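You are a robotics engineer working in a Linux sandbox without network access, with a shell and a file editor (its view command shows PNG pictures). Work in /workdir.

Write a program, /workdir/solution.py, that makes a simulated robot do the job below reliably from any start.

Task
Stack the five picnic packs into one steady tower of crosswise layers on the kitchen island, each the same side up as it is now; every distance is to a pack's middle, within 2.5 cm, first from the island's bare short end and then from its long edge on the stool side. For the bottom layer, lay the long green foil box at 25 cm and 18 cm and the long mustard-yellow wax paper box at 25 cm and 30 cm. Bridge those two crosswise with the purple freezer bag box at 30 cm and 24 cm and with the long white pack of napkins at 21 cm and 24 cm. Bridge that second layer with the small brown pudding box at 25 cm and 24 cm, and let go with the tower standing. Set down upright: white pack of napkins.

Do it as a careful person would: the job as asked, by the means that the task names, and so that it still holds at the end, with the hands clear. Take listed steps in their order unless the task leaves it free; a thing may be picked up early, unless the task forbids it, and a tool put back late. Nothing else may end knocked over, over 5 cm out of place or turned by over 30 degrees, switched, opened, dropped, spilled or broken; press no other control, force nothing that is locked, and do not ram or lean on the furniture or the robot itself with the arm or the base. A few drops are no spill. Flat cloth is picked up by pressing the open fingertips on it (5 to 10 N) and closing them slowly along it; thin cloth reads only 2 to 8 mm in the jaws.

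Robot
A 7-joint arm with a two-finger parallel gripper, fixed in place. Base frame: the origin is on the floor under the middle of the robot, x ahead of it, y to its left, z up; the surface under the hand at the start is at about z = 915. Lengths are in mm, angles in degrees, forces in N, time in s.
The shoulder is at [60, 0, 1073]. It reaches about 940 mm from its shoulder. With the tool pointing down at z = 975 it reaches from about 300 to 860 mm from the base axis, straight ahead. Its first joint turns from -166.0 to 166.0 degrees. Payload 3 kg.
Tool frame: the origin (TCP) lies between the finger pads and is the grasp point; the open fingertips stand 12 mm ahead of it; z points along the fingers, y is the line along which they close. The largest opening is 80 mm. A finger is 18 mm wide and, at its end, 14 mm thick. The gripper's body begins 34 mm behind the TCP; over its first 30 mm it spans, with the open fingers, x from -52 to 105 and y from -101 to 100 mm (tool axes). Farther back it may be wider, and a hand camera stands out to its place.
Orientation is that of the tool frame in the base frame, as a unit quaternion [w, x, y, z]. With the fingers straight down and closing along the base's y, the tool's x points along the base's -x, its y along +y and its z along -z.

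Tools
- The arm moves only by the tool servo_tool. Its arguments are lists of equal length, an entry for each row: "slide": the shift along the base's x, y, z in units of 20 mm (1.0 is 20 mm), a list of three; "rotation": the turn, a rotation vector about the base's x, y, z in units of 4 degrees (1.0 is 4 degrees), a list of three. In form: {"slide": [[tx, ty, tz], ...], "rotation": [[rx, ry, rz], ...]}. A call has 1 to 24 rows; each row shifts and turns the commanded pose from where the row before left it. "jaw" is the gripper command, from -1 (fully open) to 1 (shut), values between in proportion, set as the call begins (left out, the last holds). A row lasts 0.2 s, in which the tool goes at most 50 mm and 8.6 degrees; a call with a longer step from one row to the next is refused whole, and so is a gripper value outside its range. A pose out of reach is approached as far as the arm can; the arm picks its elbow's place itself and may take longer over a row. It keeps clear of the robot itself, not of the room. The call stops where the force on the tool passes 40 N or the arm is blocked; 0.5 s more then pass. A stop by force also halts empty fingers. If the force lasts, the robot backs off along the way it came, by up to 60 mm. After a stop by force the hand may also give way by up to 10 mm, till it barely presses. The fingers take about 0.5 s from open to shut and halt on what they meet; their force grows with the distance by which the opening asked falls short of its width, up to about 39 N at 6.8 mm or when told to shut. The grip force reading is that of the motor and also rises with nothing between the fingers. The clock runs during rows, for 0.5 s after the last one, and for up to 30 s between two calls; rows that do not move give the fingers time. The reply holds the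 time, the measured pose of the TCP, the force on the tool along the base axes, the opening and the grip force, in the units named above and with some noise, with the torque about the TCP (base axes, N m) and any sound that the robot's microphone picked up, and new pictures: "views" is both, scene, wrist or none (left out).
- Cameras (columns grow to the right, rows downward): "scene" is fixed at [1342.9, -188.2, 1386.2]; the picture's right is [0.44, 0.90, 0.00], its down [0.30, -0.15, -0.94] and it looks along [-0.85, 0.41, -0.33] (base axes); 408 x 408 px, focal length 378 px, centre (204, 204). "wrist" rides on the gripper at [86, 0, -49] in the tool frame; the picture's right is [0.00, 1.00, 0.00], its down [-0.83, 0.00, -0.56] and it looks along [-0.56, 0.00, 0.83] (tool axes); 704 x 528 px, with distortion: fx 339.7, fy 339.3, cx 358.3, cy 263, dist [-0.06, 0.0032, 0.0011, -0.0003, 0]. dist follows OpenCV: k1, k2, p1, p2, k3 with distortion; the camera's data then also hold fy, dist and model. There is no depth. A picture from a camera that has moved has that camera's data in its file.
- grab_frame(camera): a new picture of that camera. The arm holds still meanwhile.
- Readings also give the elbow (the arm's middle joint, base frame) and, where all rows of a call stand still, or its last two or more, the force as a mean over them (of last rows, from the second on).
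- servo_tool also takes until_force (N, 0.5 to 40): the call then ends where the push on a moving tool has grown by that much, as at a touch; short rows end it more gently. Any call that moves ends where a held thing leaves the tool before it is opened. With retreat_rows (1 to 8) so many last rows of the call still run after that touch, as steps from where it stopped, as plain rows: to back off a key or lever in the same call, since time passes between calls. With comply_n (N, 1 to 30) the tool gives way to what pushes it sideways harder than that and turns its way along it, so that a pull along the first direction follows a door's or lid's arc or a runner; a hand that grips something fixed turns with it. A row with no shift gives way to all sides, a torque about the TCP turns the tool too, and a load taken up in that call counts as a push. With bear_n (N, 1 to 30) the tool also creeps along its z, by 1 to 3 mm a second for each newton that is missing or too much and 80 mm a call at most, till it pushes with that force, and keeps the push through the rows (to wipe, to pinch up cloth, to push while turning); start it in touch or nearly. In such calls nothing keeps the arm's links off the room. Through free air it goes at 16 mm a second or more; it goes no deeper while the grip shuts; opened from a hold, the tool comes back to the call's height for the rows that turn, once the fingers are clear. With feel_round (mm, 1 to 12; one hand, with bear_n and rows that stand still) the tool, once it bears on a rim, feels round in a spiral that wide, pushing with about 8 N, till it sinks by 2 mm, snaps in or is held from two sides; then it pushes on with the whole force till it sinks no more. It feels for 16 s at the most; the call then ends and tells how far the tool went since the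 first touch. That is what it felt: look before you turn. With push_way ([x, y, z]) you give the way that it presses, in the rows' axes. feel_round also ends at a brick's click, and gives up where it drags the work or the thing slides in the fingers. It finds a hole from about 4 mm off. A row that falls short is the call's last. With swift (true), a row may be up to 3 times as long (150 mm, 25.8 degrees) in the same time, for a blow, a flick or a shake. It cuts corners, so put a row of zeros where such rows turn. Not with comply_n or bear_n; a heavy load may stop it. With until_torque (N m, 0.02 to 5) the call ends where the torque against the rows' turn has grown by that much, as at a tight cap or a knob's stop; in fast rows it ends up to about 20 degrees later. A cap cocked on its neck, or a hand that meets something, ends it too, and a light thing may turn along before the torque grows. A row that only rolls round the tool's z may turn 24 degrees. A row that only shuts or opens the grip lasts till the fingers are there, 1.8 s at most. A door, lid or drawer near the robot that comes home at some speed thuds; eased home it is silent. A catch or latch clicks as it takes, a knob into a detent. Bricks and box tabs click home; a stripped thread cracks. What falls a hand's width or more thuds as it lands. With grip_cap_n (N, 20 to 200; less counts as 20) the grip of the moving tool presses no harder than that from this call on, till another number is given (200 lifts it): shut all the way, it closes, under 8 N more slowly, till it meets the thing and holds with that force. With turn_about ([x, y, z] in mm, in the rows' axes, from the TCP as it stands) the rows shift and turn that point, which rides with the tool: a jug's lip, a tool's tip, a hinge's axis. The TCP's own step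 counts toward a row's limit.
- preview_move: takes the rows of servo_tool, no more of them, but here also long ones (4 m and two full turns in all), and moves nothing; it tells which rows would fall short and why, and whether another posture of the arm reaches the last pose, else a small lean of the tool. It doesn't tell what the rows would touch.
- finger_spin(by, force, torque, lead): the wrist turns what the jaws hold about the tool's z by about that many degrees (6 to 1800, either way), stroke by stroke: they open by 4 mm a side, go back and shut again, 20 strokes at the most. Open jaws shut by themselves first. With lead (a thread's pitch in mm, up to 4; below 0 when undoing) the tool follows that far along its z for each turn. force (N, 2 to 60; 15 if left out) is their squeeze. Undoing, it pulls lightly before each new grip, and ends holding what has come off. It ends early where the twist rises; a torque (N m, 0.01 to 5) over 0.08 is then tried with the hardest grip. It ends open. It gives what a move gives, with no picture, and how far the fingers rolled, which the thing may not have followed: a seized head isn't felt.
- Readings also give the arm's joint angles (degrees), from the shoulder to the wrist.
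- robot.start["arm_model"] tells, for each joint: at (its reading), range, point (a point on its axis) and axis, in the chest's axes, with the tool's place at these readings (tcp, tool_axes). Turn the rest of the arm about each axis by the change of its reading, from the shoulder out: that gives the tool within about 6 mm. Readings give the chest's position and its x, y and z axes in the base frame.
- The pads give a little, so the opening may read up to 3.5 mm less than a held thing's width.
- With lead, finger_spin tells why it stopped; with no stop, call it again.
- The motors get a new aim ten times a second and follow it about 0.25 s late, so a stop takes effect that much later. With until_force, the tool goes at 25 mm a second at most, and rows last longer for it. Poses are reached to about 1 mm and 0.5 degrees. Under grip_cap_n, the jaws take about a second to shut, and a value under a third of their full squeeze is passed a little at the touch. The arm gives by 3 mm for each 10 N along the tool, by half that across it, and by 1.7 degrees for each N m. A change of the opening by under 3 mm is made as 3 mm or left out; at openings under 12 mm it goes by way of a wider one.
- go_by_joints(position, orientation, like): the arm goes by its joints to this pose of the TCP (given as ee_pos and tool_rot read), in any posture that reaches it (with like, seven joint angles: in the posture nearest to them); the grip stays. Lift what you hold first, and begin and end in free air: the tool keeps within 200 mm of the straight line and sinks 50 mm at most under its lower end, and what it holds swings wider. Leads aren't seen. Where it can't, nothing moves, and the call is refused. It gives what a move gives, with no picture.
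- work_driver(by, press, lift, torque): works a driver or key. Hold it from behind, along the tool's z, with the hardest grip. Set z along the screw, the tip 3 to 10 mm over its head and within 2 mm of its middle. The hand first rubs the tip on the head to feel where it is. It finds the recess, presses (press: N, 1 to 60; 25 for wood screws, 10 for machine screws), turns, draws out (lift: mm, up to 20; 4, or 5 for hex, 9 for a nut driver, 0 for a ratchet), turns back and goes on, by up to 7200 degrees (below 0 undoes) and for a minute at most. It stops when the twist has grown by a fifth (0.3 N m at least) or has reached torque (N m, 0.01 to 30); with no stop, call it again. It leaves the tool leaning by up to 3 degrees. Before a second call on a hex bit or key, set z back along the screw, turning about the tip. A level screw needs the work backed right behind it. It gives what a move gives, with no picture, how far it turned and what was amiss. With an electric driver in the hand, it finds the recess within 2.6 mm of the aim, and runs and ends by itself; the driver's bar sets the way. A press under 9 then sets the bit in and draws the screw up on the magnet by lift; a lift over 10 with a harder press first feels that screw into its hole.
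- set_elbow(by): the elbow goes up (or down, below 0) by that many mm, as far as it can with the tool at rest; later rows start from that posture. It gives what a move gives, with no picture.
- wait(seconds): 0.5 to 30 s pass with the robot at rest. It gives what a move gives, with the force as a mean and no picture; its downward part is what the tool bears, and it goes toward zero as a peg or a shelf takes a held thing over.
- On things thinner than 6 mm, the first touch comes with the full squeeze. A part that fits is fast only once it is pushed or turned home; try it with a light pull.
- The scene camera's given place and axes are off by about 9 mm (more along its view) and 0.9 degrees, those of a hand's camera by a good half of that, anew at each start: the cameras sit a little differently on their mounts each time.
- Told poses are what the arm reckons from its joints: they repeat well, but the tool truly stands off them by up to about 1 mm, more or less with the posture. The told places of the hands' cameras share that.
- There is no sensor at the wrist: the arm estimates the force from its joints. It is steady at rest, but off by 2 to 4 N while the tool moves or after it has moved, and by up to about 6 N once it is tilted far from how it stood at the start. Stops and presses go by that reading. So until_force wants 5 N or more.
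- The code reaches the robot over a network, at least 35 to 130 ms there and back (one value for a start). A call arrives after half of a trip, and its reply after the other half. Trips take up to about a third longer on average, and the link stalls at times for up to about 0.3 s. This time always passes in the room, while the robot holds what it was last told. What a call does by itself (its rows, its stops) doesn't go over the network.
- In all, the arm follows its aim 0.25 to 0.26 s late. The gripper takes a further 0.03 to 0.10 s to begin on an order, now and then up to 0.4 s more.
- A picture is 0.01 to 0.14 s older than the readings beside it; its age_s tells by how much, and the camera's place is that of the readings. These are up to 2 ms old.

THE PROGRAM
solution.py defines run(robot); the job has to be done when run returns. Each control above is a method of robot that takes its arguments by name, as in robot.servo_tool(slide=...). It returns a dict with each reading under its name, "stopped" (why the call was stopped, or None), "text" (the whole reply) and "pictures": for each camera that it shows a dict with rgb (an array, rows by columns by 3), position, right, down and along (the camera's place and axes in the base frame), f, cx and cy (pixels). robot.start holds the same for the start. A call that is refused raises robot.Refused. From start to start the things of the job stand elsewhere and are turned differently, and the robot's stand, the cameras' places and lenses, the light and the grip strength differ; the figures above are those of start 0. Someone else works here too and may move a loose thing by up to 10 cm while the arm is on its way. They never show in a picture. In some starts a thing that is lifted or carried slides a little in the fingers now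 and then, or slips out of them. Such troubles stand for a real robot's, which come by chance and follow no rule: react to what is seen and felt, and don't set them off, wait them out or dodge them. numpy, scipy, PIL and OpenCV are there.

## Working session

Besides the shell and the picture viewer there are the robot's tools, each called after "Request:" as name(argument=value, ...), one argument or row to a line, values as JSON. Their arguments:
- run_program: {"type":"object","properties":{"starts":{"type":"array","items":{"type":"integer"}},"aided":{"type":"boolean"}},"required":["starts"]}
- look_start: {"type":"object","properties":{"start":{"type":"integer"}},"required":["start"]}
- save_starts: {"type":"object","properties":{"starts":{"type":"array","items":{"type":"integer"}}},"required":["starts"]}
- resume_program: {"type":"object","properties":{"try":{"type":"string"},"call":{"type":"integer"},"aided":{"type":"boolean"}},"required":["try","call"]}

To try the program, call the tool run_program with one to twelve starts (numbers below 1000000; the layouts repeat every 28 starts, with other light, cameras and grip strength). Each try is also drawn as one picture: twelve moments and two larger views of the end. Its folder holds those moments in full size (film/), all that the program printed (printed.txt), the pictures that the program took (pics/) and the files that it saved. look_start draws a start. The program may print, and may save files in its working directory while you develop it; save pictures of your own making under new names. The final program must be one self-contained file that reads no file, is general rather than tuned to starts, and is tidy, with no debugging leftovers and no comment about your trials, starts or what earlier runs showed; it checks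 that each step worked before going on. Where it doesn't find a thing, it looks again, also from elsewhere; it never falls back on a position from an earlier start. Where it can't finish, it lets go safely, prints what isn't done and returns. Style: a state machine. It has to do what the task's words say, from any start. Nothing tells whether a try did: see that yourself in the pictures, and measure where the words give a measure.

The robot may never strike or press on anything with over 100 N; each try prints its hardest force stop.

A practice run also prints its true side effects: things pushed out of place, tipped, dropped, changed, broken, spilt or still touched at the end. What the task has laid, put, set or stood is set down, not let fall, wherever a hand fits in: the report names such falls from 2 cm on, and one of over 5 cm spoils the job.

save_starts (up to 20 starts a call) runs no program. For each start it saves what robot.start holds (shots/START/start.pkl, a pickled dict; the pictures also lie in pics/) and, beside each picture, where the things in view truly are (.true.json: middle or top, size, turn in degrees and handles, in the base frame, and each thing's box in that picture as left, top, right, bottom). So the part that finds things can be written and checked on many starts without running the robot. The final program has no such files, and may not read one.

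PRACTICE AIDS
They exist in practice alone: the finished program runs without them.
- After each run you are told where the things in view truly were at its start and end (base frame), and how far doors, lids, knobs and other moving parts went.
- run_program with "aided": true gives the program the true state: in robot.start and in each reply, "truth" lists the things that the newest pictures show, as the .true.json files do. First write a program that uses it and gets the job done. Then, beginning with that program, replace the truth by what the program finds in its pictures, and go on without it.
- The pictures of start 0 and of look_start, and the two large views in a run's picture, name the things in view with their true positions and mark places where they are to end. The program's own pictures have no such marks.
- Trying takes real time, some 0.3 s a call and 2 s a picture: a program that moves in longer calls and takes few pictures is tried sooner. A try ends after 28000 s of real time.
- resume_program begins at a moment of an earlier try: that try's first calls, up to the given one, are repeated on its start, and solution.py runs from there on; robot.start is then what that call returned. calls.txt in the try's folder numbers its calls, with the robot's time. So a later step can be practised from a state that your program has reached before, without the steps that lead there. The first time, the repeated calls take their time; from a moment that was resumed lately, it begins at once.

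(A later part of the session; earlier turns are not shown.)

View /workdir/dev/ends.png

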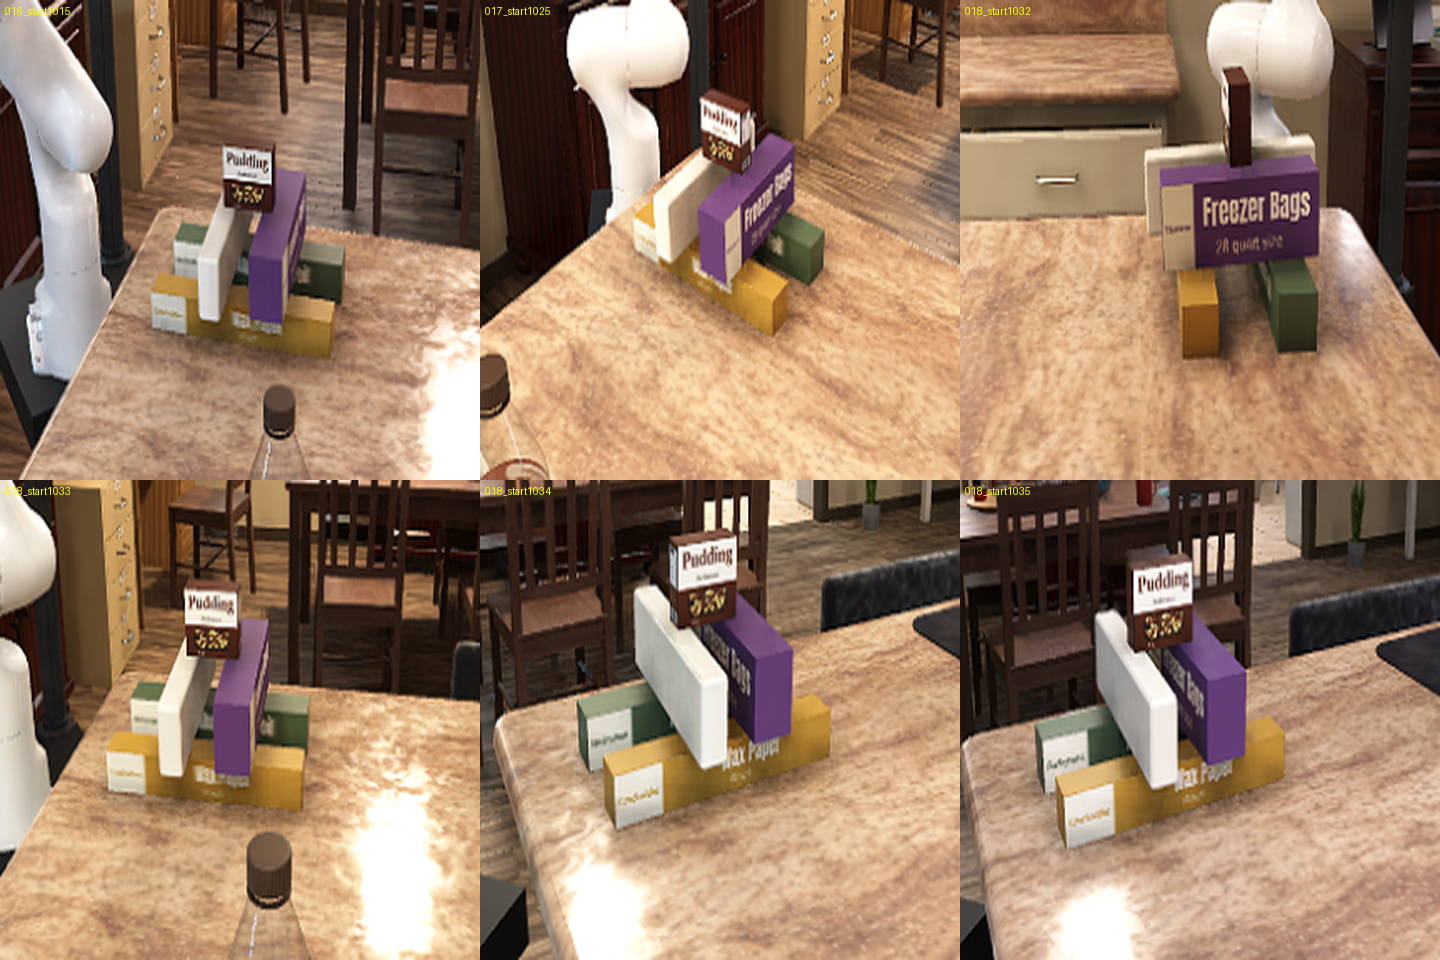

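View /workdir/dev/w1015.png

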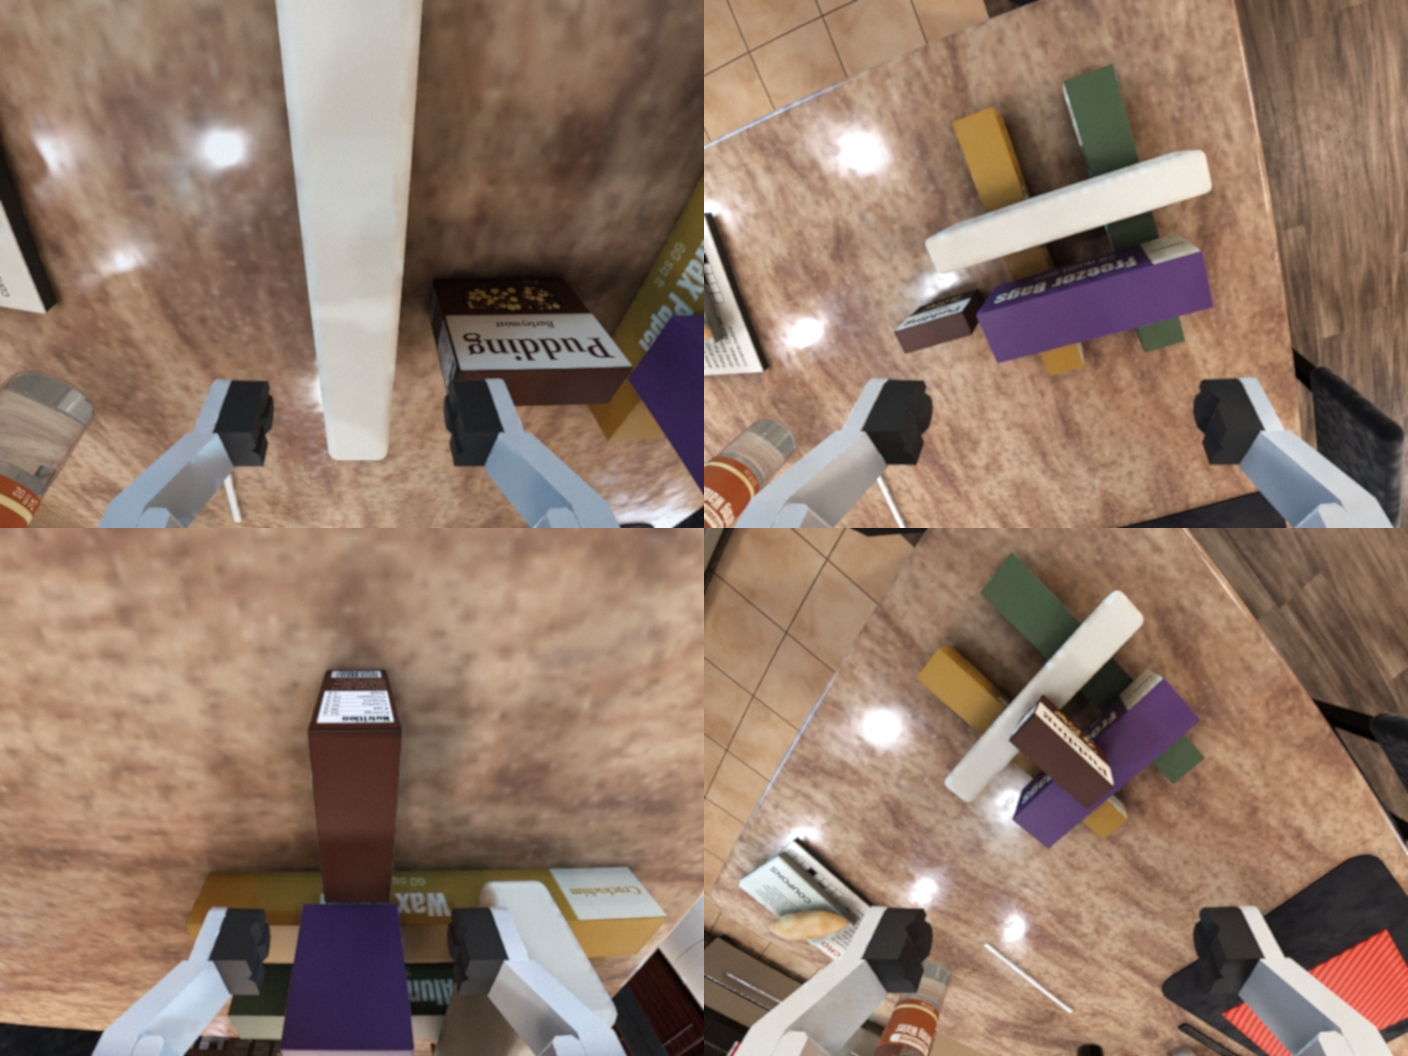

